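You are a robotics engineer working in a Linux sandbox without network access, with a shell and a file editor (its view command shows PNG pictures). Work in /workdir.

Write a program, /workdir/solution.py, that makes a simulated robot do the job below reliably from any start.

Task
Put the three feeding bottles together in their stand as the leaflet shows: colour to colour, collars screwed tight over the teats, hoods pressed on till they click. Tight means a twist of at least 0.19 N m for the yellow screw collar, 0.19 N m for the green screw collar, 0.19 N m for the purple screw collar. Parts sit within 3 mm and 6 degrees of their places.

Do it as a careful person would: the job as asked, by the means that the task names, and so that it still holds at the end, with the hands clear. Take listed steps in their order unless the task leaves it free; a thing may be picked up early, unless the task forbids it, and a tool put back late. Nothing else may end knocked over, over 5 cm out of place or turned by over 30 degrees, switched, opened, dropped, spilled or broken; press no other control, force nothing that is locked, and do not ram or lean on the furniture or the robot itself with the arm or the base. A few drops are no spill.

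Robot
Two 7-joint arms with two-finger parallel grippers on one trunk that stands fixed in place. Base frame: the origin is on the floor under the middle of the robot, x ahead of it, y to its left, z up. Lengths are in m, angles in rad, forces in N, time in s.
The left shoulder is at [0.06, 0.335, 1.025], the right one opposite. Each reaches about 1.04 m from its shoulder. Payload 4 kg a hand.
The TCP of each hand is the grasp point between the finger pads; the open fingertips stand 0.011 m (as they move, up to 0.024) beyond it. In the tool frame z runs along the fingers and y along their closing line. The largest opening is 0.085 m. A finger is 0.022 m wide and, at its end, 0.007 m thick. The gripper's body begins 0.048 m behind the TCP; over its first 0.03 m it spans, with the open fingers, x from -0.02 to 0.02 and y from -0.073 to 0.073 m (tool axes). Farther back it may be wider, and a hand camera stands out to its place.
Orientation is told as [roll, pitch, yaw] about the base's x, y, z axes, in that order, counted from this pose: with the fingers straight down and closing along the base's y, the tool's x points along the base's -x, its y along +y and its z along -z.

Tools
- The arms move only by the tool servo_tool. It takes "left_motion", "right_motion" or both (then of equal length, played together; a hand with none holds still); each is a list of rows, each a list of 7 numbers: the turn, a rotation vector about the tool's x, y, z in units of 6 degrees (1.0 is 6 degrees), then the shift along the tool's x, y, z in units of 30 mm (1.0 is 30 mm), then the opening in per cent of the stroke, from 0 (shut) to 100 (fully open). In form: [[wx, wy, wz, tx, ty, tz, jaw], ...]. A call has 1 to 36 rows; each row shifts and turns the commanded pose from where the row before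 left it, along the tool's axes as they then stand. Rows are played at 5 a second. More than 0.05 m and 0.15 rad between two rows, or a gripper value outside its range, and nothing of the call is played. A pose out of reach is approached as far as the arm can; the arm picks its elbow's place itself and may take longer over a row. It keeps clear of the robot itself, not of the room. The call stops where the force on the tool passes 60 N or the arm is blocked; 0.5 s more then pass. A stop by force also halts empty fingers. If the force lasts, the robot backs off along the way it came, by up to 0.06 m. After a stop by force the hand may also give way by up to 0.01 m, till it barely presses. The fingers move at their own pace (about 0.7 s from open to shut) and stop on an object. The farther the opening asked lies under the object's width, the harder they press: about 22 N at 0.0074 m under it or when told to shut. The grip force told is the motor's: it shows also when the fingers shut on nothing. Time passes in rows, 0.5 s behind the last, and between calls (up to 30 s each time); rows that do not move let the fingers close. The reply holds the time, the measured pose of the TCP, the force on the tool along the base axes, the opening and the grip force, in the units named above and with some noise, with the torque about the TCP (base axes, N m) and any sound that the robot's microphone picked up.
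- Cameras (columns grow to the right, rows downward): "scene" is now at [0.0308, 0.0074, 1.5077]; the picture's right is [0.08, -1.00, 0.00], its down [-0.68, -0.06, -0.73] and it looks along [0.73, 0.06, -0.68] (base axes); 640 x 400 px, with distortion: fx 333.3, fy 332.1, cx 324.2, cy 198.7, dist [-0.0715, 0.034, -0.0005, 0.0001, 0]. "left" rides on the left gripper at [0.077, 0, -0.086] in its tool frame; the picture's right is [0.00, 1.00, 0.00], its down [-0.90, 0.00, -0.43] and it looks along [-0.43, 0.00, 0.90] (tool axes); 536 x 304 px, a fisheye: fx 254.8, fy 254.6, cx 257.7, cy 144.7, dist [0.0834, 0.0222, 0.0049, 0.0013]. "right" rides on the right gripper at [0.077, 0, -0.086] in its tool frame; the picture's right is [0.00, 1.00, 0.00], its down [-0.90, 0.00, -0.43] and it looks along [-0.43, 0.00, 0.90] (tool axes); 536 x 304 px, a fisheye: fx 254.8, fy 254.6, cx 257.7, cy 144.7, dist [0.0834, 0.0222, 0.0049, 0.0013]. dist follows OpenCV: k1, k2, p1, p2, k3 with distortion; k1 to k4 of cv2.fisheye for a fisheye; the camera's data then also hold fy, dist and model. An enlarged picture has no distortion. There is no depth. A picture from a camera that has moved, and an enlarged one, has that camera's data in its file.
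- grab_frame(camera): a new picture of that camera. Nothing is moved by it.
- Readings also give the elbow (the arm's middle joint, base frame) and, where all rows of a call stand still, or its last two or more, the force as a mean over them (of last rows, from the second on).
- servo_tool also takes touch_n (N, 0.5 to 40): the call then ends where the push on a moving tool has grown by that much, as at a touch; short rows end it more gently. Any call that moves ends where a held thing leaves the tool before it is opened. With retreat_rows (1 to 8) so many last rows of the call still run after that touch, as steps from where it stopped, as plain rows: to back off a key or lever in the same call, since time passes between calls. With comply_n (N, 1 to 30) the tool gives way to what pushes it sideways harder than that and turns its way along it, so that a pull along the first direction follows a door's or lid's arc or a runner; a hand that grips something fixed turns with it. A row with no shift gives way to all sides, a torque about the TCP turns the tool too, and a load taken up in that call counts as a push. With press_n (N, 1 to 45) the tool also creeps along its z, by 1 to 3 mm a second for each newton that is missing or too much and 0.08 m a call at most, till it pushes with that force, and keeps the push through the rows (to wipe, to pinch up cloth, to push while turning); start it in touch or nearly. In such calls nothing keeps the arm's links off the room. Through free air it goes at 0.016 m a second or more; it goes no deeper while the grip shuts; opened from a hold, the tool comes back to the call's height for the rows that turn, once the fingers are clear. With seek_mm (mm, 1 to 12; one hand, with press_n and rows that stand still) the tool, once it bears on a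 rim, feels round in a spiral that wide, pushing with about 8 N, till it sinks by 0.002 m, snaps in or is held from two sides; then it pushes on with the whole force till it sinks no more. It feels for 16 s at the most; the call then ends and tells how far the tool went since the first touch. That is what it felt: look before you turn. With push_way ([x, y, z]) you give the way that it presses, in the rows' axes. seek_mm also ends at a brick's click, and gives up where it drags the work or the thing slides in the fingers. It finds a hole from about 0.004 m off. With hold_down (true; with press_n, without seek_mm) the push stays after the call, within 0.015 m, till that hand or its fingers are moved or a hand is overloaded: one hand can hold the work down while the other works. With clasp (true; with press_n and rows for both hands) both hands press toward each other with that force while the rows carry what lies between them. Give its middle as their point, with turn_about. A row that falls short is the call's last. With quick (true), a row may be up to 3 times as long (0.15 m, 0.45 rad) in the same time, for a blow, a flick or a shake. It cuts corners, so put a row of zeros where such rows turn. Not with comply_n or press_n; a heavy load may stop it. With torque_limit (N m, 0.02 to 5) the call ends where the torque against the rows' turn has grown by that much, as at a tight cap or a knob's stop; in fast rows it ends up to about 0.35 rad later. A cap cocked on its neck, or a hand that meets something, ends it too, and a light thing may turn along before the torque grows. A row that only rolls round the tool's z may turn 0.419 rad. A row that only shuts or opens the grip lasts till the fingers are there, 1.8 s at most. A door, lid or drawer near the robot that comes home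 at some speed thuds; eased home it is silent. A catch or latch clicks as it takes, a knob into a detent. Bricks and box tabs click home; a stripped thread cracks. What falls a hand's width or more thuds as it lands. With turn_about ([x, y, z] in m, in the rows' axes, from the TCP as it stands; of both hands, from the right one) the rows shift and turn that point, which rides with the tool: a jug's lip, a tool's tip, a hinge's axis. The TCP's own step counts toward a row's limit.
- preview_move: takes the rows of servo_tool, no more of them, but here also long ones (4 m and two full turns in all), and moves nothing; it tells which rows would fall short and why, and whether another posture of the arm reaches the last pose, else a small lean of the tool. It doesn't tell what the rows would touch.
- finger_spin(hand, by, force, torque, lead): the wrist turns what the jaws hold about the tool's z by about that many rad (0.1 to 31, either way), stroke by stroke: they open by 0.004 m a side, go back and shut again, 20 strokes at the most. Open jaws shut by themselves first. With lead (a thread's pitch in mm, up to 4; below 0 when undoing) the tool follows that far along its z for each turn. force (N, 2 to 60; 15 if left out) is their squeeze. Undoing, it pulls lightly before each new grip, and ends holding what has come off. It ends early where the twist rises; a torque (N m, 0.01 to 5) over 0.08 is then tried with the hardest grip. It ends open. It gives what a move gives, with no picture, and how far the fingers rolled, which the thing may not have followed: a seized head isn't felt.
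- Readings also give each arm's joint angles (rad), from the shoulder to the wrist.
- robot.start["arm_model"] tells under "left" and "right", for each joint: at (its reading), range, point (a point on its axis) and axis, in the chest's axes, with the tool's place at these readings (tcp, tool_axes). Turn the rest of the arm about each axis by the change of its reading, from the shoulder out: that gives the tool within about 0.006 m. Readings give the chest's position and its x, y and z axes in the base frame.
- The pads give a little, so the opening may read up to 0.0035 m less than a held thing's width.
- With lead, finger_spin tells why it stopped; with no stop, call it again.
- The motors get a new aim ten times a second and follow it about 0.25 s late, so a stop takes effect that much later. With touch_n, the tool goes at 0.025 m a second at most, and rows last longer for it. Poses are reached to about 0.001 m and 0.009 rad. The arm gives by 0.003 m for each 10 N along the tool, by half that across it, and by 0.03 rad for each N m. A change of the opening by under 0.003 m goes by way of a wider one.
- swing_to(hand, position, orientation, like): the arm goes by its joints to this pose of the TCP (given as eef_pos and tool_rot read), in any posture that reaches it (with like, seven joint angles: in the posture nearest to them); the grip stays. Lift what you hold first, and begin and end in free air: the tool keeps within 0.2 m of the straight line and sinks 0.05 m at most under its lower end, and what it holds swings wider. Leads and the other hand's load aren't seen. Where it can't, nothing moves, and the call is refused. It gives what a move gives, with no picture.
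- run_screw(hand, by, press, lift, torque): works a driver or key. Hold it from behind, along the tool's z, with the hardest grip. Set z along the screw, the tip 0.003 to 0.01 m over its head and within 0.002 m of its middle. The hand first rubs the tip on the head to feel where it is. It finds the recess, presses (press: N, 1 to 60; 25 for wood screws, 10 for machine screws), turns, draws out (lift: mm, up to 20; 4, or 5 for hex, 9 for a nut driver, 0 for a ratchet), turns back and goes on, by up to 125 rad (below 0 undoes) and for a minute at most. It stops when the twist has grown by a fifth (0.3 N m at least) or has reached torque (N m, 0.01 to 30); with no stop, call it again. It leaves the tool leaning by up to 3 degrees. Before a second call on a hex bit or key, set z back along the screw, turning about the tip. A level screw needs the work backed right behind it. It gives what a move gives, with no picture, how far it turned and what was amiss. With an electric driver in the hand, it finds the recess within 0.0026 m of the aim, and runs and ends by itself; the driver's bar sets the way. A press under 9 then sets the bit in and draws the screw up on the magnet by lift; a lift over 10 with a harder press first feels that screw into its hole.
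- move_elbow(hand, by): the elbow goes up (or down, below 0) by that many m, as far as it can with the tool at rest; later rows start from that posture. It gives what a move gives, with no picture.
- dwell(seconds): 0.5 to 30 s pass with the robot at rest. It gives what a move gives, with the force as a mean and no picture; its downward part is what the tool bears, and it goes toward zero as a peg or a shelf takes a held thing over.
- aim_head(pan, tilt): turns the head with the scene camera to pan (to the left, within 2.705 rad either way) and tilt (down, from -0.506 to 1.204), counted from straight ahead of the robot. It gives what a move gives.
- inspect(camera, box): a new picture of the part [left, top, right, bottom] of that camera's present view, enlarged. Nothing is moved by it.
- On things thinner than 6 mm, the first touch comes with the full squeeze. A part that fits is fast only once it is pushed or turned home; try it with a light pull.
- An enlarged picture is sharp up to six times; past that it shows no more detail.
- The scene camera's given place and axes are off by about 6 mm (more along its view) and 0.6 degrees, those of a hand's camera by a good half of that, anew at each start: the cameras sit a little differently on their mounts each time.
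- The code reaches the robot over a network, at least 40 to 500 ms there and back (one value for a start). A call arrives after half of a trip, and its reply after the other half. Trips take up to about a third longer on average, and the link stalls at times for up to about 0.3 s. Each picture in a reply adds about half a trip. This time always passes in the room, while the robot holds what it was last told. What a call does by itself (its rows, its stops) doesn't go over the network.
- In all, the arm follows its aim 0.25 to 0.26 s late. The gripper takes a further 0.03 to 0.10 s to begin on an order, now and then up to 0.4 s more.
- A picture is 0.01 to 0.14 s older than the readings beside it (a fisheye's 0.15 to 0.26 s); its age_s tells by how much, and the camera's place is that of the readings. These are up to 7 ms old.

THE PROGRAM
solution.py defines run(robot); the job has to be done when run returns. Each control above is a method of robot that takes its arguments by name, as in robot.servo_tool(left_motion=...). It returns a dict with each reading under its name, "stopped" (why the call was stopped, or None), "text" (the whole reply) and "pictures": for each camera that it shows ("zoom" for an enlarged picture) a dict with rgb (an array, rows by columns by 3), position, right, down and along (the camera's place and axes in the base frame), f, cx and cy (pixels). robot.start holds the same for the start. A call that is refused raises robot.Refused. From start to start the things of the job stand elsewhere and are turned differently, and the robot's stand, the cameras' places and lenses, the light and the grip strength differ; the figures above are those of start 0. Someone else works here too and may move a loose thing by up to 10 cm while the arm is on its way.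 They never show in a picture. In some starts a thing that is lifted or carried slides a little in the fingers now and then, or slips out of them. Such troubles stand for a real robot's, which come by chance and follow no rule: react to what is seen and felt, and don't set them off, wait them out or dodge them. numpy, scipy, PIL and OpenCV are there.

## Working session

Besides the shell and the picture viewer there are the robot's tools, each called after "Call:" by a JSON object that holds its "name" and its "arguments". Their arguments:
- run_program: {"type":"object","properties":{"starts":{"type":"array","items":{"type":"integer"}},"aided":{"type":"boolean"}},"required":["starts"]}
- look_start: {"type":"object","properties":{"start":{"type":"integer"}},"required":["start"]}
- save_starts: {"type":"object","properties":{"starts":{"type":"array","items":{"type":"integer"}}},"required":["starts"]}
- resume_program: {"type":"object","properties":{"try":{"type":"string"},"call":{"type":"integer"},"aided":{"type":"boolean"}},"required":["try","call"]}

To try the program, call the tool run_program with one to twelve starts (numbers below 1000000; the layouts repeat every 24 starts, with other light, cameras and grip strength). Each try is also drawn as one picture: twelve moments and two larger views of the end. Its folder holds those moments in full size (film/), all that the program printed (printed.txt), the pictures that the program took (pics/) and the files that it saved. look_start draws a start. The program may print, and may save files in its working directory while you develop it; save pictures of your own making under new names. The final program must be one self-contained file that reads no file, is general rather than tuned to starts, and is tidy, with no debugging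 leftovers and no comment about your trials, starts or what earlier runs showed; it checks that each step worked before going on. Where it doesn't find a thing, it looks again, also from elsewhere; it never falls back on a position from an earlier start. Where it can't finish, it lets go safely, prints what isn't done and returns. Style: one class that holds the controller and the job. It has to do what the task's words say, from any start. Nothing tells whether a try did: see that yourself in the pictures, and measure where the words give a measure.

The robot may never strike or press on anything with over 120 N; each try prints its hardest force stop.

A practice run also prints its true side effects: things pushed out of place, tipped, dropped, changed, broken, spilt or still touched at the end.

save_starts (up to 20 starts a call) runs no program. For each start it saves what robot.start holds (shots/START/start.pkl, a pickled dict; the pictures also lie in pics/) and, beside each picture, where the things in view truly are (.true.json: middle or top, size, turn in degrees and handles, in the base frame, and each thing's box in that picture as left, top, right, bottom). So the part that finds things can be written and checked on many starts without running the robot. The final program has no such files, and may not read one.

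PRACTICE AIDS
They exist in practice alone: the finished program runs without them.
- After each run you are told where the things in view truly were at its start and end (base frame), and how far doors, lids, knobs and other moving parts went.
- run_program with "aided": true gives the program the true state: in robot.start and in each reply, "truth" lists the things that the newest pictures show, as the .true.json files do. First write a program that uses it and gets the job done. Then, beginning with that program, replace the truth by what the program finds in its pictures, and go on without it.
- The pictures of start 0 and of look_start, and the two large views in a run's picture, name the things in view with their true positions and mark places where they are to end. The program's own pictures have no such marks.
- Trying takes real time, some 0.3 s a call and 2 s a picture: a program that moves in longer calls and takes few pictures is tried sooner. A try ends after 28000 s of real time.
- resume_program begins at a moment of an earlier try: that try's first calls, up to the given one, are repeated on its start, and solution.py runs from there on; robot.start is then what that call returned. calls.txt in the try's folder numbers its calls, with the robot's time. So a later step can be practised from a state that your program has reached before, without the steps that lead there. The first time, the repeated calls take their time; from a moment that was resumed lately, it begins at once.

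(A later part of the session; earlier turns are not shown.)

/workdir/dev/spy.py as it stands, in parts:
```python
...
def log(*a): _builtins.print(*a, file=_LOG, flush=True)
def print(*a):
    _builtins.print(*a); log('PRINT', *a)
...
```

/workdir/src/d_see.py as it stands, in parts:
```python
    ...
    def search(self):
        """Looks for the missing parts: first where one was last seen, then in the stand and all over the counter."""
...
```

Call:
{"name": "run_program", "arguments": {"starts": [2,26,42,46,1,6,9,14,15,20,21,3], "aided": true}}

```text
start 2: the program ran to its end; ended at 2308 s after 884 calls; force stops 0; side effects: none; picture: runs/036_start2/film.png
truly, at the start (base frame, m): bottle stand middle [0.56, 0.09, 0.915], turned -90.0 degrees; yellow feeding bottle middle [0.489, 0.577, 0.954], turned -85.0 degrees; wide teat middle [0.497, 0.37, 0.926], turned -5.0 degrees; green feeding bottle middle [0.475, 0.101, 0.954], turned 93.0 degrees; wide teat middle [0.644, 0.229, 0.922], turned -106.0 degrees; purple feeding bottle middle [0.602, 0.468, 0.958], turned -70.0 degrees; wide teat middle [0.498, 0.303, 0.926], turned 171.0 degrees; yellow screw collar middle [0.54, -0.298, 0.914], turned -70.0 degrees; yellow bottle hood middle [0.625, -0.11, 0.927], turned 105.0 degrees; green screw collar middle [0.483, -0.111, 0.915], turned 0.0 degrees; green bottle hood middle [0.618, -0.205, 0.927], turned -90.0 degrees; purple screw collar middle [0.53, -0.204, 0.914], turned -90.0 degrees; purple bottle hood middle [0.618, -0.291, 0.927], turned -90.0 degrees; bottle tray middle [0.558, 0.382, 0.906], turned -90.0 degrees; collar tray middle [0.574, -0.205, 0.906], turned -90.0 degrees; clear feeding bottle middle [0.745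, 0.31, 0.975], turned -90.0 degrees
truly, at the end (base frame, m): bottle stand middle [0.561, 0.089, 0.915], turned -90.0 degrees; yellow feeding bottle middle [0.561, 0.176, 0.962], turned -92.0 degrees; wide teat middle [0.562, 0.177, 1.034], turned -29.0 degrees; green feeding bottle middle [0.561, 0.09, 0.962], turned 76.0 degrees; wide teat middle [0.561, 0.0, 1.034], turned -59.0 degrees; purple feeding bottle middle [0.56, 0.001, 0.962], turned -117.0 degrees; wide teat middle [0.561, 0.091, 1.034], turned -172.0 degrees; yellow screw collar middle [0.561, 0.176, 1.014], turned -162.0 degrees; yellow bottle hood middle [0.561, 0.176, 1.04], turned 129.0 degrees; green screw collar middle [0.561, 0.09, 1.014], turned -159.0 degrees; green bottle hood middle [0.561, 0.09, 1.04], turned -13.0 degrees; purple screw collar middle [0.56, 0.001, 1.014], turned 111.0 degrees; purple bottle hood middle [0.56, 0.001, 1.04], turned -21.0 degrees; bottle leaflet middle [0.655, 0.786, 1.033], turned -94.0 degrees
truly, parts that move: formula water dispenser amount dial turns from 0 (shut) to 110 (open) degrees: 0 at the start, 0 to 0 on the way, 0 at the end; formula water dispenser start button slides from 0 (shut) to 3 (open) mm: -0 at the start, -0 to -0 on the way, -0 at the end; probe thermometer power button slides from 0 (shut) to 2 (open) mm: -0 at the start, -0 to -0 on the way, -0 at the end; steam steriliser lid turns from 0 (shut) to 88 (open) degrees: -0 at the start, -0 to -0 on the way, -0 at the end; steam steriliser start button slides from 0 (shut) to 3 (open) mm: -0 at the start, -0 to -0 on the way, -0 at the end
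Trouble: the yellow bottle is caught on what it stands on.
Trouble: the green collar is caught on what it stands on.
Trouble: a finger came down on something beside the green collar.
Trouble: the green collar is caught on what it stands on.
All three bottles are together: collars tight, hoods clicked on.
clock 2307.9 troubles 4

start 26: the program ran to its end; ended at 2426 s after 821 calls; force stops 0; side effects: none; picture: runs/036_start26/film.png
truly, at the start (base frame, m): bottle stand middle [0.56, 0.09, 0.915], turned -90.0 degrees; yellow feeding bottle middle [0.489, 0.577, 0.954], turned -85.0 degrees; wide teat middle [0.497, 0.37, 0.926], turned -5.0 degrees; green feeding bottle middle [0.475, 0.101, 0.954], turned 93.0 degrees; wide teat middle [0.644, 0.229, 0.922], turned -106.0 degrees; purple feeding bottle middle [0.602, 0.468, 0.958], turned -70.0 degrees; wide teat middle [0.498, 0.303, 0.926], turned 171.0 degrees; yellow screw collar middle [0.54, -0.298, 0.914], turned -70.0 degrees; yellow bottle hood middle [0.625, -0.11, 0.927], turned 105.0 degrees; green screw collar middle [0.483, -0.111, 0.915], turned 0.0 degrees; green bottle hood middle [0.618, -0.205, 0.927], turned -90.0 degrees; purple screw collar middle [0.53, -0.204, 0.914], turned -90.0 degrees; purple bottle hood middle [0.618, -0.291, 0.927], turned -90.0 degrees; collar tray middle [0.574, -0.205, 0.906], turned -90.0 degrees; bottle tray middle [0.558, 0.382, 0.906], turned -90.0 degrees
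truly, at the end (base frame, m): bottle stand middle [0.561, 0.09, 0.915], turned -90.0 degrees; yellow feeding bottle middle [0.56, 0.178, 0.962], turned -113.0 degrees; wide teat middle [0.562, 0.09, 1.034], turned -34.0 degrees; green feeding bottle middle [0.561, 0.09, 0.962], turned 77.0 degrees; wide teat middle [0.561, 0.003, 1.034], turned -60.0 degrees; purple feeding bottle middle [0.561, 0.002, 0.962], turned -118.0 degrees; wide teat middle [0.56, 0.178, 1.034], turned -162.0 degrees; yellow screw collar middle [0.56, 0.178, 1.014], turned -165.0 degrees; yellow bottle hood middle [0.56, 0.178, 1.04], turned 131.0 degrees; green screw collar middle [0.561, 0.09, 1.014], turned -141.0 degrees; green bottle hood middle [0.561, 0.09, 1.04], turned -13.0 degrees; purple screw collar middle [0.561, 0.002, 1.014], turned 115.0 degrees; purple bottle hood middle [0.561, 0.002, 1.04], turned -20.0 degrees; bottle leaflet middle [0.655, 0.786, 1.033], turned -94.0 degrees
truly, parts that move: formula water dispenser amount dial turns from 0 (shut) to 110 (open) degrees: 0 at the start, 0 to 0 on the way, 0 at the end; formula water dispenser start button slides from 0 (shut) to 3 (open) mm: -0 at the start, -0 to -0 on the way, -0 at the end; probe thermometer power button slides from 0 (shut) to 2 (open) mm: -0 at the start, -0 to -0 on the way, -0 at the end; soda maker gas button slides from 0 (shut) to 6 (open) mm: -0 at the start, -0 to -0 on the way, -0 at the end; steam steriliser lid turns from 0 (shut) to 88 (open) degrees: -0 at the start, -0 to -0 on the way, -0 at the end; steam steriliser start button slides from 0 (shut) to 3 (open) mm: -0 at the start, -0 to -0 on the way, -0 at the end
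Trouble: the green collar is caught on what it stands on.
Trouble: the green collar slipped out of the fingers.
Trouble: the green collar is caught on what it stands on.
All three bottles are together: collars tight, hoods clicked on.
clock 2425.6 troubles 3

start 42: the program ran to its end; ended at 1308 s after 605 calls; force stops 0; side effects: none; picture: runs/036_start42/film.png
truly, at the start (base frame, m): bottle stand middle [0.558, 0.196, 0.915], turned -93.0 degrees; yellow feeding bottle middle [0.602, 0.485, 0.958], turned -111.0 degrees; wide teat middle [0.479, 0.713, 0.922], turned -81.0 degrees; green feeding bottle middle [0.459, 0.192, 0.954], turned -87.0 degrees; wide teat middle [0.653, 0.231, 0.922], turned -63.0 degrees; purple feeding bottle middle [0.604, 0.571, 0.958], turned -71.0 degrees; wide teat middle [0.665, 0.157, 0.922], turned 48.0 degrees; yellow screw collar middle [0.543, -0.197, 0.914], turned -157.0 degrees; yellow bottle hood middle [0.602, -0.016, 0.927], turned -90.0 degrees; green screw collar middle [0.504, -0.009, 0.914], turned -8.0 degrees; green bottle hood middle [0.602, -0.102, 0.927], turned -90.0 degrees; purple screw collar middle [0.514, -0.102, 0.914], turned -90.0 degrees; purple bottle hood middle [0.684, 0.053, 0.923], turned -1.0 degrees; collar tray middle [0.558, -0.102, 0.906], turned -90.0 degrees; bottle tray middle [0.558, 0.485, 0.906], turned -91.0 degrees; squeezed orange peel middle [0.735, -0.05, 0.913], turned -90.0 degrees
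truly, at the end (base frame, m): bottle stand middle [0.557, 0.197, 0.915], turned -93.0 degrees; yellow feeding bottle middle [0.562, 0.286, 0.962], turned -92.0 degrees; wide teat middle [0.561, 0.286, 1.034], turned 171.0 degrees; green feeding bottle middle [0.558, 0.198, 0.962], turned -113.0 degrees; wide teat middle [0.557, 0.198, 1.034], turned -48.0 degrees; purple feeding bottle middle [0.553, 0.11, 0.962], turned -149.0 degrees; yellow screw collar middle [0.562, 0.286, 1.014], turned 88.0 degrees; yellow bottle hood middle [0.562, 0.286, 1.04], turned -63.0 degrees; green screw collar middle [0.558, 0.198, 1.014], turned -92.0 degrees; green bottle hood middle [0.558, 0.198, 1.04], turned -87.0 degrees; purple screw collar middle [0.553, 0.11, 1.014], turned 117.0 degrees; purple bottle hood middle [0.553, 0.11, 1.04], turned 30.0 degrees; bottle tray middle [0.558, 0.485, 0.906], turned -91.0 degrees
truly, parts that move: formula water dispenser amount dial turns from 0 (shut) to 110 (open) degrees: 0 at the start, 0 to 0 on the way, 0 at the end; probe thermometer power button slides from 0 (shut) to 2 (open) mm: -0 at the start, -0 to -0 on the way, -0 at the end; formula water dispenser start button slides from 0 (shut) to 3 (open) mm: -0 at the start, -0 to -0 on the way, -0 at the end
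Trouble: a finger came down on something beside the green collar.
All three bottles are together: collars tight, hoods clicked on.
clock 1307.5 troubles 1

start 46: the program ran to its end; ended at 896 s after 304 calls; force stops 0; side effects: fb green bottle is still touched; picture: runs/036_start46/film.png
truly, at the start (base frame, m): bottle stand middle [0.61, 0.14, 0.915], turned -90.0 degrees; yellow feeding bottle middle [0.642, 0.441, 0.958], turned -113.0 degrees; wide teat middle [0.557, 0.531, 0.926], turned -93.0 degrees; green feeding bottle middle [0.637, 0.355, 0.958], turned -93.0 degrees; wide teat middle [0.52, 0.245, 0.922], turned 79.0 degrees; purple feeding bottle middle [0.647, 0.527, 0.958], turned -73.0 degrees; wide teat middle [0.521, 0.176, 0.922], turned -77.0 degrees; yellow screw collar middle [0.575, -0.176, 0.914], turned 35.0 degrees; yellow bottle hood middle [0.71, 0.235, 0.923], turned -76.0 degrees; green screw collar middle [0.599, -0.05, 0.914], turned -180.0 degrees; green bottle hood middle [0.663, -0.145, 0.927], turned -92.0 degrees; purple screw collar middle [0.705, 0.072, 0.91], turned -72.0 degrees; purple bottle hood middle [0.661, -0.231, 0.927], turned -92.0 degrees; bottle tray middle [0.598, 0.443, 0.906], turned -93.0 degrees; probe thermometer middle [0.786, 0.147, 0.908], turned -84.0 degrees; clear feeding bottle middle [0.795, 0.36, 0.975], turned -90.0 degrees
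truly, at the end (base frame, m): bottle stand middle [0.609, 0.14, 0.915], turned -90.0 degrees; yellow feeding bottle middle [0.61, 0.227, 0.962], turned -175.0 degrees; wide teat middle [0.558, 0.532, 0.926], turned -93.0 degrees; green feeding bottle middle [0.565, 0.071, 1.13], turned 175.0 degrees; wide teat middle [0.52, 0.245, 0.922], turned 79.0 degrees; purple feeding bottle middle [0.608, 0.051, 0.962], turned -148.0 degrees; wide teat middle [0.521, 0.176, 0.922], turned -77.0 degrees; yellow screw collar middle [0.575, -0.176, 0.914], turned 35.0 degrees; yellow bottle hood middle [0.71, 0.235, 0.923], turned -76.0 degrees; green screw collar middle [0.599, -0.05, 0.914], turned -180.0 degrees; green bottle hood middle [0.663, -0.145, 0.927], turned -92.0 degrees; purple screw collar middle [0.705, 0.072, 0.91], turned -72.0 degrees; purple bottle hood middle [0.661, -0.231, 0.927], turned -92.0 degrees; formula water dispenser amount dial middle [0.871, 0.122, 1.145], turned to 0.0 degrees (shut 0.0, open 110.0); collar tray middle [0.619, -0.144, 0.906], turned -92.0 degrees; probe thermometer middle [0.786, 0.147, 0.908], turned -84.0 degrees
truly, parts that move: formula water dispenser amount dial turns from 0 (shut) to 110 (open) degrees: 0 at the start, 0 to 0 on the way, 0 at the end; formula water dispenser start button slides from 0 (shut) to 3 (open) mm: -0 at the start, -0 to -0 on the way, -0 at the end; probe thermometer power button slides from 0 (shut) to 2 (open) mm: -0 at the start, -0 to -0 on the way, -0 at the end
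Trouble: the green bottle is caught on what it stands on.
Trouble: the right hand did not get where it was sent.
Trouble: the right hand did not get where it was sent.
Trouble: the right hand did not get where it was sent.
Trouble: the right hand did not get where it was sent.
Trouble: the right hand did not get where it was sent.
Trouble: the right hand did not get where it was sent.
Trouble: the right hand did not get where it was sent.
Trouble: the right hand did not get where it was sent.
Trouble: the right hand did not get where it was sent.
Trouble: the right hand did not get where it was sent.
Trouble: the right hand did not get where it was sent.
Trouble: the right hand did not get where it was sent.
Trouble: the right hand did not get where it was sent.
Trouble: the right hand did not get where it was sent.
Trouble: the right hand did not get where it was sent.
Trouble: the right hand did not get where it was sent.
Trouble: the right hand did not get where it was sent.
Trouble: the right hand did not get where it was sent.
Not done: green bottle, yellow teat, green teat, purple teat, yellow collar, green collar, purple collar, yellow tightening, green tightening, purple tightening, yellow hood, green hood, purple hood.
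clock 895.7 troubles 19

start 1: the program ran to its end; ended at 1835 s after 745 calls; force stops 0; side effects: none; picture: runs/036_start1/film.png
truly, at the start (base frame, m): bottle stand middle [0.647, -0.034, 0.915], turned -145.0 degrees; yellow feeding bottle middle [0.702, 0.282, 0.958], turned -110.0 degrees; wide teat middle [0.612, 0.368, 0.926], turned -90.0 degrees; green feeding bottle middle [0.702, 0.196, 0.958], turned -90.0 degrees; wide teat middle [0.772, 0.208, 0.922], turned -169.0 degrees; purple feeding bottle middle [0.702, 0.368, 0.958], turned -70.0 degrees; wide teat middle [0.583, 0.489, 0.922], turned 63.0 degrees; yellow screw collar middle [0.63, -0.389, 0.914], turned -85.0 degrees; yellow bottle hood middle [0.704, -0.211, 0.927], turned -85.0 degrees; green screw collar middle [0.616, -0.218, 0.914], turned -85.0 degrees; green bottle hood middle [0.711, -0.297, 0.927], turned -85.0 degrees; purple screw collar middle [0.627, -0.293, 0.914], turned 23.0 degrees; purple bottle hood middle [0.718, -0.382, 0.927], turned -85.0 degrees; bottle tray middle [0.658, 0.282, 0.906], turned -90.0 degrees; collar tray middle [0.667, -0.3, 0.906], turned -85.0 degrees; clear feeding bottle middle [0.845, 0.21, 0.975], turned -90.0 degrees
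truly, at the end (base frame, m): bottle stand middle [0.647, -0.034, 0.915], turned -145.0 degrees; yellow feeding bottle middle [0.72, 0.016, 0.962], turned -101.0 degrees; wide teat middle [0.575, -0.084, 1.034], turned -152.0 degrees; green feeding bottle middle [0.648, -0.034, 0.962], turned -29.0 degrees; purple feeding bottle middle [0.575, -0.083, 0.962], turned -162.0 degrees; wide teat middle [0.719, 0.016, 1.034], turned -17.0 degrees; yellow screw collar middle [0.72, 0.016, 1.014], turned 171.0 degrees; yellow bottle hood middle [0.72, 0.016, 1.04], turned -48.0 degrees; green screw collar middle [0.648, -0.034, 1.014], turned 112.0 degrees; green bottle hood middle [0.648, -0.034, 1.04], turned -142.0 degrees; purple screw collar middle [0.575, -0.083, 1.014], turned -81.0 degrees; purple bottle hood middle [0.575, -0.083, 1.04], turned -6.0 degrees
truly, parts that move: formula water dispenser amount dial turns from 0 (shut) to 110 (open) degrees: 0 at the start, 0 to 0 on the way, 0 at the end; probe thermometer power button slides from 0 (shut) to 2 (open) mm: -0 at the start, -0 to -0 on the way, -0 at the end; steam steriliser start button slides from 0 (shut) to 3 (open) mm: -0 at the start, -0 to -0 on the way, -0 at the end
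Trouble: the green hood is caught on what it stands on.
All three bottles are together: collars tight, hoods clicked on.
clock 1834.9 troubles 1

start 6: the program ran to its end; ended at 1683 s after 695 calls; force stops 0; side effects: none; picture: runs/036_start6/film.png
truly, at the start (base frame, m): bottle stand middle [0.56, 0.196, 0.915], turned -89.0 degrees; yellow feeding bottle middle [0.601, 0.51, 0.958], turned -6.0 degrees; wide teat middle [0.465, 0.304, 0.922], turned -139.0 degrees; green feeding bottle middle [0.659, 0.15, 0.954], turned 31.0 degrees; wide teat middle [0.522, 0.522, 0.926], turned -173.0 degrees; purple feeding bottle middle [0.555, 0.383, 0.958], turned -169.0 degrees; wide teat middle [0.684, 0.506, 0.922], turned -142.0 degrees; yellow screw collar middle [0.517, -0.181, 0.914], turned -99.0 degrees; yellow bottle hood middle [0.452, 0.128, 0.923], turned -155.0 degrees; green screw collar middle [0.502, -0.005, 0.914], turned -91.0 degrees; green bottle hood middle [0.589, -0.092, 0.927], turned -91.0 degrees; purple screw collar middle [0.501, -0.091, 0.914], turned -91.0 degrees; purple bottle hood middle [0.589, -0.178, 0.927], turned -91.0 degrees; collar tray middle [0.545, -0.092, 0.906], turned -91.0 degrees; squeezed orange peel middle [0.735, -0.05, 0.913], turned -90.0 degrees; orange half middle [0.68, -0.338, 0.922], turned -90.0 degrees
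truly, at the end (base frame, m): bottle stand middle [0.56, 0.196, 0.915], turned -89.0 degrees; yellow feeding bottle middle [0.558, 0.285, 0.962], turned -60.0 degrees; wide teat middle [0.558, 0.285, 1.034], turned -173.0 degrees; green feeding bottle middle [0.56, 0.196, 0.962], turned 22.0 degrees; wide teat middle [0.56, 0.196, 1.034], turned 150.0 degrees; purple feeding bottle middle [0.561, 0.108, 0.962], turned -179.0 degrees; wide teat middle [0.561, 0.109, 1.034], turned 168.0 degrees; yellow screw collar middle [0.558, 0.285, 1.014], turned 118.0 degrees; yellow bottle hood middle [0.558, 0.285, 1.04], turned -143.0 degrees; green screw collar middle [0.56, 0.196, 1.014], turned 95.0 degrees; green bottle hood middle [0.56, 0.196, 1.04], turned -68.0 degrees; purple screw collar middle [0.561, 0.108, 1.014], turned 105.0 degrees; purple bottle hood middle [0.561, 0.108, 1.04], turned -91.0 degrees; bottle leaflet middle [0.582, 0.865, 1.033], turned -98.0 degrees; bottle tray middle [0.558, 0.482, 0.906], turned -90.0 degrees
truly, parts that move: formula water dispenser amount dial turns from 0 (shut) to 110 (open) degrees: 0 at the start, 0 to 0 on the way, 0 at the end; probe thermometer power button slides from 0 (shut) to 2 (open) mm: -0 at the start, -0 to -0 on the way, -0 at the end; formula water dispenser start button slides from 0 (shut) to 3 (open) mm: -0 at the start, -0 to -0 on the way, -0 at the end; soda maker gas button slides from 0 (shut) to 6 (open) mm: -0 at the start, -0 to -0 on the way, -0 at the end
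Trouble: the green bottle is caught on what it stands on.
Trouble: there is no place to hold the tray down beside the green bottle.
Trouble: the teat is no longer where it was.
Trouble: the green hood is caught on what it stands on.
All three bottles are together: collars tight, hoods clicked on.
clock 1682.8 troubles 4

start 9: the program ran to its end; ended at 1427 s after 624 calls; force stops 0; side effects: none; picture: runs/036_start9/film.png
truly, at the start (base frame, m): bottle stand middle [0.61, 0.14, 0.915], turned -90.0 degrees; yellow feeding bottle middle [0.7, 0.18, 0.954], turned -100.0 degrees; wide teat middle [0.594, 0.521, 0.926], turned -91.0 degrees; green feeding bottle middle [0.523, 0.259, 0.954], turned 84.0 degrees; wide teat middle [0.723, 0.273, 0.922], turned -74.0 degrees; purple feeding bottle middle [0.677, 0.51, 0.958], turned 140.0 degrees; wide teat middle [0.572, 0.369, 0.926], turned -113.0 degrees; yellow screw collar middle [0.571, -0.247, 0.914], turned -63.0 degrees; yellow bottle hood middle [0.622, -0.073, 0.927], turned -25.0 degrees; green screw collar middle [0.519, 0.048, 0.91], turned 116.0 degrees; green bottle hood middle [0.731, -0.215, 0.923], turned -13.0 degrees; purple screw collar middle [0.644, -0.161, 0.914], turned -75.0 degrees; purple bottle hood middle [0.652, -0.238, 0.927], turned -90.0 degrees; collar tray middle [0.608, -0.152, 0.906], turned -90.0 degrees
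truly, at the end (base frame, m): bottle stand middle [0.611, 0.14, 0.915], turned -90.0 degrees; yellow feeding bottle middle [0.609, 0.228, 0.962], turned -98.0 degrees; wide teat middle [0.61, 0.228, 1.034], turned -113.0 degrees; green feeding bottle middle [0.61, 0.141, 0.962], turned 44.0 degrees; wide teat middle [0.612, 0.052, 1.034], turned -87.0 degrees; purple feeding bottle middle [0.612, 0.052, 0.962], turned 75.0 degrees; wide teat middle [0.61, 0.141, 1.034], turned -137.0 degrees; yellow screw collar middle [0.609, 0.228, 1.014], turned 140.0 degrees; yellow bottle hood middle [0.609, 0.228, 1.04], turned -11.0 degrees; green screw collar middle [0.61, 0.141, 1.014], turned -138.0 degrees; green bottle hood middle [0.61, 0.141, 1.04], turned 30.0 degrees; purple screw collar middle [0.612, 0.052, 1.014], turned -172.0 degrees; purple bottle hood middle [0.612, 0.052, 1.04], turned -64.0 degrees; bottle leaflet middle [0.664, 0.838, 1.033], turned -87.0 degrees
truly, parts that move: formula water dispenser amount dial turns from 0 (shut) to 110 (open) degrees: 0 at the start, 0 to 0 on the way, 0 at the end; formula water dispenser start button slides from 0 (shut) to 3 (open) mm: -0 at the start, -0 to -0 on the way, -0 at the end; probe thermometer power button slides from 0 (shut) to 2 (open) mm: -0 at the start, -0 to -0 on the way, -0 at the end; soda maker gas button slides from 0 (shut) to 6 (open) mm: -0 at the start, -0 to -0 on the way, -0 at the end
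Trouble: the yellow bottle is caught on what it stands on.
Trouble: there is no place to hold the tray down beside the yellow bottle.
Trouble: the green hood is no longer where it was.
All three bottles are together: collars tight, hoods clicked on.
clock 1426.9 troubles 3

start 14: the program ran to its end; ended at 1465 s after 634 calls; force stops 0; side effects: none; picture: runs/036_start14/film.png
truly, at the start (base frame, m): bottle stand middle [0.56, 0.14, 0.915], turned -90.0 degrees; yellow feeding bottle middle [0.608, 0.428, 0.958], turned -113.0 degrees; wide teat middle [0.675, 0.347, 0.922], turned -173.0 degrees; green feeding bottle middle [0.604, 0.342, 0.958], turned -93.0 degrees; wide teat middle [0.509, 0.488, 0.926], turned 128.0 degrees; purple feeding bottle middle [0.612, 0.514, 0.958], turned -73.0 degrees; wide teat middle [0.666, 0.166, 0.922], turned -93.0 degrees; yellow screw collar middle [0.522, -0.233, 0.914], turned -87.0 degrees; yellow bottle hood middle [0.466, 0.218, 0.923], turned -167.0 degrees; green screw collar middle [0.513, -0.061, 0.914], turned -87.0 degrees; green bottle hood middle [0.623, -0.146, 0.927], turned -46.0 degrees; purple screw collar middle [0.518, -0.147, 0.914], turned -87.0 degrees; purple bottle hood middle [0.61, -0.228, 0.927], turned -87.0 degrees; collar tray middle [0.562, -0.145, 0.906], turned -87.0 degrees; bottle tray middle [0.564, 0.43, 0.906], turned -93.0 degrees; squeezed orange peel middle [0.735, -0.1, 0.913], turned -90.0 degrees
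truly, at the end (base frame, m): bottle stand middle [0.56, 0.139, 0.915], turned -90.0 degrees; yellow feeding bottle middle [0.558, 0.227, 0.962], turned 174.0 degrees; green feeding bottle middle [0.56, 0.14, 0.962], turned -154.0 degrees; wide teat middle [0.558, 0.227, 1.034], turned 95.0 degrees; purple feeding bottle middle [0.56, 0.051, 0.962], turned -153.0 degrees; yellow screw collar middle [0.558, 0.227, 1.014], turned 137.0 degrees; yellow bottle hood middle [0.558, 0.227, 1.04], turned -162.0 degrees; green screw collar middle [0.56, 0.14, 1.014], turned 109.0 degrees; green bottle hood middle [0.56, 0.14, 1.04], turned -37.0 degrees; purple screw collar middle [0.56, 0.051, 1.014], turned 88.0 degrees; purple bottle hood middle [0.56, 0.051, 1.04], turned -30.0 degrees; bottle leaflet middle [0.626, 0.814, 1.033], turned -88.0 degrees; bottle tray middle [0.564, 0.43, 0.906], turned -93.0 degrees
truly, parts that move: formula water dispenser amount dial turns from 0 (shut) to 110 (open) degrees: 0 at the start, 0 to 0 on the way, 0 at the end; formula water dispenser start button slides from 0 (shut) to 3 (open) mm: -0 at the start, -0 to -0 on the way, -0 at the end; probe thermometer power button slides from 0 (shut) to 2 (open) mm: -0 at the start, -0 to -0 on the way, -0 at the end; steam steriliser start button slides from 0 (shut) to 3 (open) mm: -0 at the start, -0 to -0 on the way, -0 at the end; soda maker gas button slides from 0 (shut) to 6 (open) mm: -0 at the start, -0 to -0 on the way, -0 at the end
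All three bottles are together: collars tight, hoods clicked on.
clock 1464.6 troubles 0

start 15: the program ran to its end; ended at 1635 s after 707 calls; force stops 0; side effects: none; picture: runs/036_start15/film.png
truly, at the start (base frame, m): bottle stand middle [0.61, 0.09, 0.915], turned -90.0 degrees; yellow feeding bottle middle [0.712, 0.17, 0.954], turned -15.0 degrees; wide teat middle [0.544, 0.447, 0.926], turned -177.0 degrees; green feeding bottle middle [0.516, 0.038, 0.954], turned 107.0 degrees; wide teat middle [0.552, 0.359, 0.926], turned -160.0 degrees; purple feeding bottle middle [0.733, 0.422, 0.954], turned -20.0 degrees; wide teat middle [0.648, 0.349, 0.926], turned 64.0 degrees; yellow screw collar middle [0.564, -0.288, 0.914], turned -90.0 degrees; yellow bottle hood middle [0.642, -0.101, 0.927], turned 154.0 degrees; green screw collar middle [0.564, -0.116, 0.914], turned -90.0 degrees; green bottle hood middle [0.652, -0.202, 0.927], turned -90.0 degrees; purple screw collar middle [0.564, -0.202, 0.914], turned -90.0 degrees; purple bottle hood middle [0.652, -0.288, 0.927], turned -90.0 degrees; collar tray middle [0.608, -0.202, 0.906], turned -90.0 degrees; bottle tray middle [0.608, 0.382, 0.906], turned -90.0 degrees
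truly, at the end (base frame, m): bottle stand middle [0.61, 0.089, 0.915], turned -90.0 degrees; yellow feeding bottle middle [0.611, 0.177, 0.962], turned -17.0 degrees; wide teat middle [0.61, 0.0, 1.034], turned 169.0 degrees; green feeding bottle middle [0.61, 0.088, 0.962], turned 86.0 degrees; wide teat middle [0.61, 0.088, 1.034], turned 176.0 degrees; purple feeding bottle middle [0.61, 0.0, 0.962], turned -113.0 degrees; wide teat middle [0.611, 0.177, 1.034], turned 46.0 degrees; yellow screw collar middle [0.611, 0.177, 1.014], turned -170.0 degrees; yellow bottle hood middle [0.611, 0.177, 1.04], turned 144.0 degrees; green screw collar middle [0.61, 0.088, 1.014], turned 91.0 degrees; green bottle hood middle [0.61, 0.088, 1.04], turned -42.0 degrees; purple screw collar middle [0.61, 0.0, 1.014], turned 83.0 degrees; purple bottle hood middle [0.61, 0.0, 1.04], turned -22.0 degrees; bottle leaflet middle [0.662, 0.772, 1.033], turned -90.0 degrees
truly, parts that move: formula water dispenser amount dial turns from 0 (shut) to 110 (open) degrees: 0 at the start, 0 to 0 on the way, 0 at the end; formula water dispenser start button slides from 0 (shut) to 3 (open) mm: -0 at the start, -0 to -0 on the way, -0 at the end; probe thermometer power button slides from 0 (shut) to 2 (open) mm: -0 at the start, -0 to -0 on the way, -0 at the end; dishwasher program dial turns from 0 (shut) to 240 (open) degrees: 0 at the start, 0 to 0 on the way, 0 at the end
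Trouble: the purple bottle is no longer where it was.
Trouble: the green hood is caught on what it stands on.
All three bottles are together: collars tight, hoods clicked on.
clock 1634.6 troubles 2

start 20: the program ran to its end; ended at 1815 s after 730 calls; force stops 0; side effects: none; picture: runs/036_start20/film.png
truly, at the start (base frame, m): bottle stand middle [0.602, 0.186, 0.915], turned -90.0 degrees; yellow feeding bottle middle [0.673, 0.487, 0.958], turned -116.0 degrees; wide teat middle [0.513, 0.304, 0.922], turned 128.0 degrees; green feeding bottle middle [0.678, 0.386, 0.958], turned -147.0 degrees; wide teat middle [0.584, 0.497, 0.926], turned -96.0 degrees; purple feeding bottle middle [0.683, 0.573, 0.958], turned -76.0 degrees; wide teat middle [0.574, 0.412, 0.926], turned -96.0 degrees; yellow screw collar middle [0.564, -0.171, 0.914], turned -179.0 degrees; yellow bottle hood middle [0.654, -0.016, 0.927], turned -91.0 degrees; green screw collar middle [0.566, -0.015, 0.914], turned -91.0 degrees; green bottle hood middle [0.653, -0.102, 0.927], turned -91.0 degrees; purple screw collar middle [0.565, -0.101, 0.914], turned -91.0 degrees; purple bottle hood middle [0.652, -0.188, 0.927], turned -91.0 degrees; collar tray middle [0.609, -0.101, 0.906], turned -91.0 degrees; dishwasher program dial middle [0.583, -0.186, 0.777], turned to 0.0 degrees (shut 0.0, open 240.0)
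truly, at the end (base frame, m): bottle stand middle [0.602, 0.188, 0.915], turned -90.0 degrees; yellow feeding bottle middle [0.601, 0.277, 0.962], turned -156.0 degrees; wide teat middle [0.604, 0.101, 1.034], turned 58.0 degrees; green feeding bottle middle [0.603, 0.189, 0.962], turned 131.0 degrees; wide teat middle [0.601, 0.277, 1.034], turned -119.0 degrees; purple feeding bottle middle [0.603, 0.101, 0.962], turned -151.0 degrees; wide teat middle [0.603, 0.188, 1.034], turned -120.0 degrees; yellow screw collar middle [0.601, 0.277, 1.014], turned 16.0 degrees; yellow bottle hood middle [0.601, 0.277, 1.04], turned -75.0 degrees; green screw collar middle [0.603, 0.189, 1.014], turned 93.0 degrees; green bottle hood middle [0.603, 0.189, 1.04], turned -100.0 degrees; purple screw collar middle [0.603, 0.101, 1.014], turned 112.0 degrees; purple bottle hood middle [0.603, 0.101, 1.04], turned -36.0 degrees
truly, parts that move: dishwasher program dial turns from 0 (shut) to 240 (open) degrees: 0 at the start, 0 to 0 on the way, 0 at the end; formula water dispenser amount dial turns from 0 (shut) to 110 (open) degrees: 0 at the start, 0 to 0 on the way, 0 at the end; probe thermometer power button slides from 0 (shut) to 2 (open) mm: -0 at the start, -0 to -0 on the way, -0 at the end
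Trouble: the green bottle is no longer where it was.
Trouble: the yellow hood is caught on what it stands on.
Trouble: the yellow hood is caught on what it stands on.
All three bottles are together: collars tight, hoods clicked on.
clock 1815.1 troubles 3

start 21: the program ran to its end; ended at 1607 s after 612 calls; force stops 0; side effects: none; picture: runs/036_start21/film.png
truly, at the start (base frame, m): bottle stand middle [0.562, 0.038, 0.915], turned -88.0 degrees; yellow feeding bottle middle [0.638, 0.325, 0.958], turned -90.0 degrees; wide teat middle [0.54, 0.301, 0.926], turned -104.0 degrees; green feeding bottle middle [0.615, 0.251, 0.958], turned -95.0 degrees; wide teat middle [0.465, 0.019, 0.922], turned -51.0 degrees; purple feeding bottle middle [0.629, 0.422, 0.958], turned -75.0 degrees; wide teat middle [0.665, 0.163, 0.922], turned 64.0 degrees; yellow screw collar middle [0.514, -0.338, 0.914], turned -90.0 degrees; yellow bottle hood middle [0.666, -0.054, 0.923], turned -2.0 degrees; green screw collar middle [0.514, -0.166, 0.914], turned -90.0 degrees; green bottle hood middle [0.68, -0.328, 0.923], turned 10.0 degrees; purple screw collar middle [0.504, -0.254, 0.914], turned 70.0 degrees; purple bottle hood middle [0.602, -0.338, 0.927], turned -90.0 degrees; bottle tray middle [0.578, 0.34, 0.906], turned -95.0 degrees; probe thermometer power button middle [0.727, 0.128, 0.917], slid to -0.0 (shut 0.0, open 0.002); clear feeding bottle middle [0.745, 0.26, 0.975], turned -90.0 degrees
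truly, at the end (base frame, m): bottle stand middle [0.563, 0.038, 0.915], turned -89.0 degrees; yellow feeding bottle middle [0.562, 0.126, 0.962], turned -151.0 degrees; wide teat middle [0.561, 0.125, 1.034], turned -122.0 degrees; green feeding bottle middle [0.564, 0.037, 0.962], turned -107.0 degrees; wide teat middle [0.564, 0.037, 1.034], turned -41.0 degrees; purple feeding bottle middle [0.565, -0.051, 0.962], turned -143.0 degrees; wide teat middle [0.566, -0.052, 1.034], turned 44.0 degrees; yellow screw collar middle [0.562, 0.126, 1.014], turned -161.0 degrees; yellow bottle hood middle [0.562, 0.126, 1.04], turned 8.0 degrees; green screw collar middle [0.564, 0.037, 1.014], turned 104.0 degrees; green bottle hood middle [0.564, 0.037, 1.04], turned 46.0 degrees; purple screw collar middle [0.565, -0.051, 1.014], turned -81.0 degrees; purple bottle hood middle [0.565, -0.051, 1.04], turned -60.0 degrees; bottle leaflet middle [0.645, 0.735, 1.033], turned -88.0 degrees
truly, parts that move: probe thermometer power button slides from 0 (shut) to 2 (open) mm: -0 at the start, -0 to -0 on the way, -0 at the end; formula water dispenser amount dial turns from 0 (shut) to 110 (open) degrees: 0 at the start, 0 to 0 on the way, 0 at the end; formula water dispenser start button slides from 0 (shut) to 3 (open) mm: -0 at the start, -0 to -0 on the way, -0 at the end; soda maker gas button slides from 0 (shut) to 6 (open) mm: -0 at the start, -0 to -0 on the way, -0 at the end; steam steriliser start button slides from 0 (shut) to 3 (open) mm: -0 at the start, -0 to -0 on the way, -0 at the end
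Trouble: the purple bottle is no longer where it was.
Trouble: the green bottle is caught on what it stands on.
Trouble: there is no place to hold the tray down beside the green bottle.
All three bottles are together: collars tight, hoods clicked on.
clock 1607.0 troubles 3

start 3: the program ran to its end; ended at 687 s after 271 calls; force stops 0; side effects: fb purple bottle is still touched; picture: runs/036_start3/film.png
truly, at the start (base frame, m): bottle stand middle [0.56, 0.14, 0.915], turned -90.0 degrees; yellow feeding bottle middle [0.618, 0.531, 0.958], turned -85.0 degrees; wide teat middle [0.481, 0.658, 0.922], turned -143.0 degrees; green feeding bottle middle [0.658, 0.238, 0.954], turned -64.0 degrees; wide teat middle [0.475, 0.152, 0.922], turned 131.0 degrees; purple feeding bottle middle [0.597, 0.343, 0.958], turned 15.0 degrees; wide teat middle [0.503, 0.434, 0.926], turned 49.0 degrees; yellow screw collar middle [0.493, -0.21, 0.914], turned 48.0 degrees; yellow bottle hood middle [0.564, -0.04, 0.927], turned 174.0 degrees; green screw collar middle [0.444, 0.046, 0.91], turned -171.0 degrees; green bottle hood middle [0.587, -0.141, 0.927], turned -90.0 degrees; purple screw collar middle [0.485, -0.079, 0.914], turned -97.0 degrees; purple bottle hood middle [0.587, -0.227, 0.927], turned -90.0 degrees; collar tray middle [0.543, -0.14, 0.906], turned -90.0 degrees; bottle tray middle [0.558, 0.432, 0.906], turned -90.0 degrees; clear feeding bottle middle [0.745, 0.36, 0.975], turned -90.0 degrees
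truly, at the end (base frame, m): bottle stand middle [0.56, 0.14, 0.915], turned -90.0 degrees; yellow feeding bottle middle [0.56, 0.228, 0.962], turned -157.0 degrees; wide teat middle [0.481, 0.658, 0.922], turned -143.0 degrees; green feeding bottle middle [0.559, 0.14, 0.962], turned -97.0 degrees; wide teat middle [0.475, 0.152, 0.922], turned 131.0 degrees; purple feeding bottle middle [0.581, -0.001, 1.13], turned -76.0 degrees; wide teat middle [0.503, 0.434, 0.926], turned 49.0 degrees; yellow screw collar middle [0.493, -0.21, 0.914], turned 48.0 degrees; yellow bottle hood middle [0.564, -0.04, 0.927], turned 174.0 degrees; green screw collar middle [0.444, 0.046, 0.91], turned -171.0 degrees; green bottle hood middle [0.587, -0.141, 0.927], turned -90.0 degrees; purple screw collar middle [0.485, -0.079, 0.914], turned -97.0 degrees; purple bottle hood middle [0.587, -0.227, 0.927], turned -90.0 degrees; formula water dispenser amount dial middle [0.821, 0.122, 1.145], turned to 0.0 degrees (shut 0.0, open 110.0); collar tray middle [0.543, -0.14, 0.906], turned -90.0 degrees; squeezed orange peel middle [0.735, -0.1, 0.913], turned -90.0 degrees
truly, parts that move: formula water dispenser amount dial turns from 0 (shut) to 110 (open) degrees: 0 at the start, 0 to 0 on the way, 0 at the end; formula water dispenser start button slides from 0 (shut) to 3 (open) mm: -0 at the start, -0 to -0 on the way, -0 at the end; probe thermometer power button slides from 0 (shut) to 2 (open) mm: -0 at the start, -0 to -0 on the way, -0 at the end; steam steriliser start button slides from 0 (shut) to 3 (open) mm: -0 at the start, -0 to -0 on the way, -0 at the end
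Trouble: the purple bottle is caught on what it stands on.
Trouble: the right hand did not get where it was sent.
Trouble: the right hand did not get where it was sent.
Trouble: the right hand did not get where it was sent.
Trouble: the right hand did not get where it was sent.
Trouble: the right hand did not get where it was sent.
Trouble: the right hand did not get where it was sent.
Trouble: the right hand did not get where it was sent.
Trouble: the right hand did not get where it was sent.
Trouble: the right hand did not get where it was sent.
Trouble: the right hand did not get where it was sent.
Trouble: the right hand did not get where it was sent.
Trouble: the right hand did not get where it was sent.
Trouble: the right hand did not get where it was sent.
Trouble: the right hand did not get where it was sent.
Trouble: the right hand did not get where it was sent.
Trouble: the right hand did not get where it was sent.
Trouble: the right hand did not get where it was sent.
Trouble: the right hand did not get where it was sent.
Not done: purple bottle, yellow teat, green teat, purple teat, yellow collar, green collar, purple collar, yellow tightening, green tightening, purple tightening, yellow hood, green hood, purple hood.
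clock 687.0 troubles 19
```

```bash
cd /workdir && python3 - <<'E'
import glob,re,numpy as np
for f in sorted(glob.glob('runs/036*/log.txt')):
    L=open(f).read().split('\n'); out={'l':[],'r':[]}; idle={'l':[],'r':[]}
    hand=None
    for i,l in enumerate(L):
        m=re.search(r'PICK .* (left|right)',l)
        if m: hand=m[1][0]
        if 'WEIGH' in l:
            v=eval(re.search(r'(\[.*?\])',l)[1]); out[hand].append(f"{l.split()[2][0]}{v[2]:.1f}")
            for k in (i-2,i-1):
                m=re.search(r'dwell (\w) .* F (\[.*?\])',L[k])
                if m and m[1]!=hand: idle[m[1]].append(eval(m[2])[2])
    print(f.split('/')[1],' L',*out['l'],'idle',*idle['l'],' R',*out['r'],'idle',*idle['r'])
E
grep -n -A3 "dwell l" runs/036_start14/log.txt | sed -E 's/ q \[[^]]*\]//' | cut -c1-200 | head -8; grep -n -m1 -B12 -A6 "did not get" runs/036_start3/log.txt | sed -E 's/ F \[[^]]*\] T \[[^]]*\]//' | cut -c1-250
```

```text
036_start1  L b0.5 b-0.4 b0.0 t1.0 t-0.2 t-0.6 idle 0.1 0.7 0.4 0.6 -0.1 -0.2 -0.5 0.4  R c0.3 c0.7 c0.6 h-0.4 h-1.1 h0.8 h-0.5 h-0.8 idle -0.2 -0.1 -1.0 0.3 -0.5 -0.6
036_start14  L b-0.5 b-0.2 b0.0 t0.3 t0.0 t-0.6 c0.2 c-0.3 h0.2 h-0.1 idle 0.4 -1.1  R c-0.5 h0.2 idle -0.1 -0.3 0.6 -0.7 -0.6 0.0 0.1 -0.2 0.5 0.0
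036_start15  L b0.5 b-0.1 b-0.2 t-0.4 t0.3 t0.5 c-0.3 h0.2 idle 0.3 0.1 -0.4 0.4 -0.7 0.0  R c0.4 c0.4 h-1.1 h0.4 h0.1 h-0.5 idle -1.1 0.8 -0.2 0.2 0.1 0.1 0.0 -0.1
036_start2  L b-0.5 b-1.4 b-0.8 b0.0 b-0.4 t-0.7 t0.2 t1.2 c-1.7 c-0.8 idle -0.5 0.3 -0.2 0.0 1.0 0.4 -0.7  R c-0.4 c0.5 c-1.2 c0.2 h-0.9 h0.2 h-0.4 idle -0.4 0.1 -0.2 -1.0 0.9 0.3 -0.3 -0.1 -0.4 -0.8
036_start20  L b-0.4 b-0.3 b-0.3 t-0.3 t-0.1 t0.0 c-0.7 c0.1 c-0.3 h-1.2 h-1.0 h0.0 h-0.3 h-0.4 idle 1.2  R h-0.3 idle 0.5 -0.2 -0.1 0.0 -0.3 0.1 1.1 -0.2 -0.2 0.0 0.6 0.4 0.1 -0.3
036_start21  L b-0.9 b-1.4 b0.1 b-0.3 t-0.4 t-0.2 t-0.5 h-0.2 idle -0.4 -0.3 0.1 1.1 0.1  R c1.0 c-0.2 c0.5 h0.2 h-0.4 idle 0.6 0.0 0.3 -1.1 0.7 0.0 0.3 0.4
036_start26  L b-0.4 b-0.5 b0.3 t-0.2 t0.1 t-0.2 c-1.1 c-1.4 c1.2 idle 0.5 0.2 -0.4 0.0 0.3 -0.1  R c1.1 c-0.5 c0.2 h0.6 h-0.2 h-0.6 idle 0.3 -0.6 0.7 0.3 -0.8 -0.4 -0.5 -0.1 -0.1
036_start3  L b-0.4 b0.8 b-1.2 idle 0.6  R b-0.4 idle -0.4 -0.9 0.8
036_start42  L b-0.4 b-0.1 b-0.2 t0.5 t0.3 t-0.1 c1.0 c-0.1 c0.2 h0.6 h0.6 idle 0.2  R h0.0 idle -0.2 -0.1 -0.7 -0.9 -0.9 -0.6 0.1 0.9 0.3 0.2 0.3
036_start46  L b0.0 b0.2 b-1.0 idle 0.6  R b0.5 idle 0.1 -0.2 -0.8
036_start6  L b-1.2 b0.0 b0.4 b0.7 t-0.2 t0.0 t-0.6 c-0.1 c0.4 c-0.5 h-1.0 h-0.2 h0.1 h0.6 h0.0 idle  R idle -0.5 0.8 0.4 -0.2 -0.1 0.1 0.7 0.7 -0.5 -0.4 -0.1 0.5 0.0 -0.2 -1.0
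036_start9  L b-1.3 b0.0 b0.4 b-0.3 t-0.3 t0.4 t-0.3 c-0.3 c0.5 h0.1 idle 0.0 0.2 -0.9  R c1.0 h-0.2 h-0.3 idle -0.2 -0.1 0.8 0.6 -0.2 -0.7 0.6 0.3 -0.5 -1.1
167:#93 [185.7|283] dwell l n=0 [0.61, 0.5114, 0.9909] h48.0 l18.4 r0.0 F [0.1, -0.2, -0.5] T [0.01, -0.01, -0.01] o 0.0555 g 29.2 {'seconds': 5}  
168-#93 [185.7|283] dwell r n=0 [0.3426, -0.6304, 1.2189] h-29.9 l-0.2 r-0.0 F [0.1, 0.4, -0.1] T [-0.02, 0.02, 0.03] o 0.0855 g 0.1 {'seconds': 5}  
169-NOTE WEIGH bottle [0.1, -0.2, -0.5] [0.01, -0.01, -0.01]
170-#94 [186.9|285] servo l n=2 [0.61, 0.5116, 1.0012] h48.1 l18.4 r-0.0 F [-0.8, 0.4, -0.7] T [-0.04, 0.0, 0.02] o 0.0555 g 28.6   
--
218:#128 [270.7|400] dwell l n=0 [0.6088, 0.4261, 0.9901] h59.8 l6.0 r-0.3 F [-0.5, -0.4, -0.2] T [0.02, 0.0, 0.03] o 0.0555 g 28.7 {'seconds': 5}  
219-#128 [270.7|400] dwell r n=0 [0.3427, -0.6304, 1.2189] h-29.8 l-0.2 r0.0 F [0.6, 0.7, -0.3] T [0.02, 0.02, 0.03] o 0.0855 g 0.1 {'seconds': 5}  
220-NOTE WEIGH bottle [-0.5, -0.4, -0.2] [0.02, 0.0, 0.03]
311-NOTE GRIP bottle still [-0.3   0.4   0.1] 0.38 slid [ 1.6 -0.5  3.6] turned [0.3 2.0 0.2 ] 0.38 | ERR [-0.4  0.3  1.3] tilt 0
312-#194 [411.3|667] servo r n=15 [0.5904, 0.3385, 1.0254] h41.3 l42.1 r-0.3 o 0.056 g 27.2 q [0.84, 0.96, -0.39, 0.7, 0.63, 0.84, -0.49]   
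313-#195 inspect {'camera': 'right', 'box': [93, 40, 421, 304]}
314-NOTE GRIP bottle still [-0.4  0.3  0.01  ] 0.38 slid [ 1.5 -0.3  3.6 ] turned [0.1 2.0 0.1] 0.36 | ERR [-0.2 -0.3  0.9] tilt 0
315-#196 [413.9|672] servo l n=4 [0.6022, 0.4203, 0.9349] h-61.4 l35.6 r0.0 o 0.0 g 20.6 q [-0.98, 0.84, -0.88, 1.48, -0.0, 0.93, 1.4]   
316-#197 [416.3|675] servo l n=9 [0.6032, 0.4211, 1.1201] h-61.4 l35.6 r0.0 o 0.0 g 20.9 q [-0.93, 0.66, -0.92, 1.1, -0.08, 1.39, 1.26]   
317-#198 [418.9|679] servo l n=10 [0.4793, 0.3319, 1.2024] h-0.2 l5.1 r0.2 o 0.0 g 20.5 q [-0.46, 0.26, -0.66, 1.11, 0.17, 1.73, -0.14]   
318-#199 [424.5|683] dwell l n=0 [0.4793, 0.332, 1.2024] h-0.2 l5.1 r0.2 o 0.0 g 19.9 q [-0.46, 0.26, -0.66, 1.11, 0.17, 1.73, -0.14] {'seconds': 5}  
319-#199 [424.5|683] dwell r n=0 [0.5912, 0.339, 1.0245] h41.3 l42.1 r-0.3 o 0.056 g 26.4 q [0.84, 0.96, -0.39, 0.7, 0.63, 0.84, -0.49] {'seconds': 5}  
320-NOTE WEIGH bottle [-0.8, -1.0, -0.4] [0.0, 0.01, 0.0]
321-#200 [426.7|685] servo r n=4 [0.5916, 0.3389, 1.0564] h41.3 l42.1 r-0.3 o 0.056 g 26.4 q [0.85, 0.96, -0.4, 0.6, 0.61, 0.93, -0.44]   
322-#201 [428.1|687] servo r n=6 [0.5918, 0.3392, 1.0936] h41.3 l45.7 r-0.0 o 0.056 g 26.6 q [0.85, 0.91, -0.39, 0.63, 0.62, 0.9, -0.46]   ['right hand out of reach, approached as far as the arm can: row 4 (row 4: the arm would meet the other arm; sh
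323:PRINT Trouble: the right hand did not get where it was sent.
324-#202 [429.0|688] servo l n=1 [0.4794, 0.3319, 1.2024] h-0.2 l5.1 r0.2 o 0.0118 g 0.0 q [-0.46, 0.26, -0.66, 1.11, 0.17, 1.73, -0.14]   
325-#203 [429.8|689] servo r n=36 [0.592, 0.3387, 1.0967] h41.3 l46.2 r0.0 o 0.056 g 26.9 q [0.85, 0.9, -0.38, 0.64, 0.63, 0.89, -0.46]   ['right hand out of reach, approached as far as the arm can: row 1 (row 1: the arm would meet the other arm; sho
326-#204 [433.4|691] swing r n=0 [0.4802, -0.3305, 1.2006] h-0.2 l4.9 r-0.2 o 0.056 g 26.6 q [-0.01, 0.21, -0.0, 1.13, -0.0, 1.72, 0.0] {'position': [0.48, -0.33, 1.2], 'orientation': [0.0, 0.087, 3.142], 'like': [0.013, 0.209, -0.0, 1.131, 0.001, 1.
327-#205 inspect {'camera': 'right', 'box': [93, 40, 421, 304]}
328-NOTE GRIP bottle SLID still [-0.9  0.8  0.0] 0.43 slid [0.2  0.5 0.7] turned [0.1 0.8 0.1] 0.46 | ERR [-0.4 -1.1  1. ] tilt 37
329-#206 [437.7|697] servo l n=9 [0.3373, 0.6302, 1.2164] h29.9 l0.0 r0.1 o 0.0118 g 0.1 q [-1.05, 0.28, -0.35, 0.99, 0.1, 1.88, 0.22]   
```

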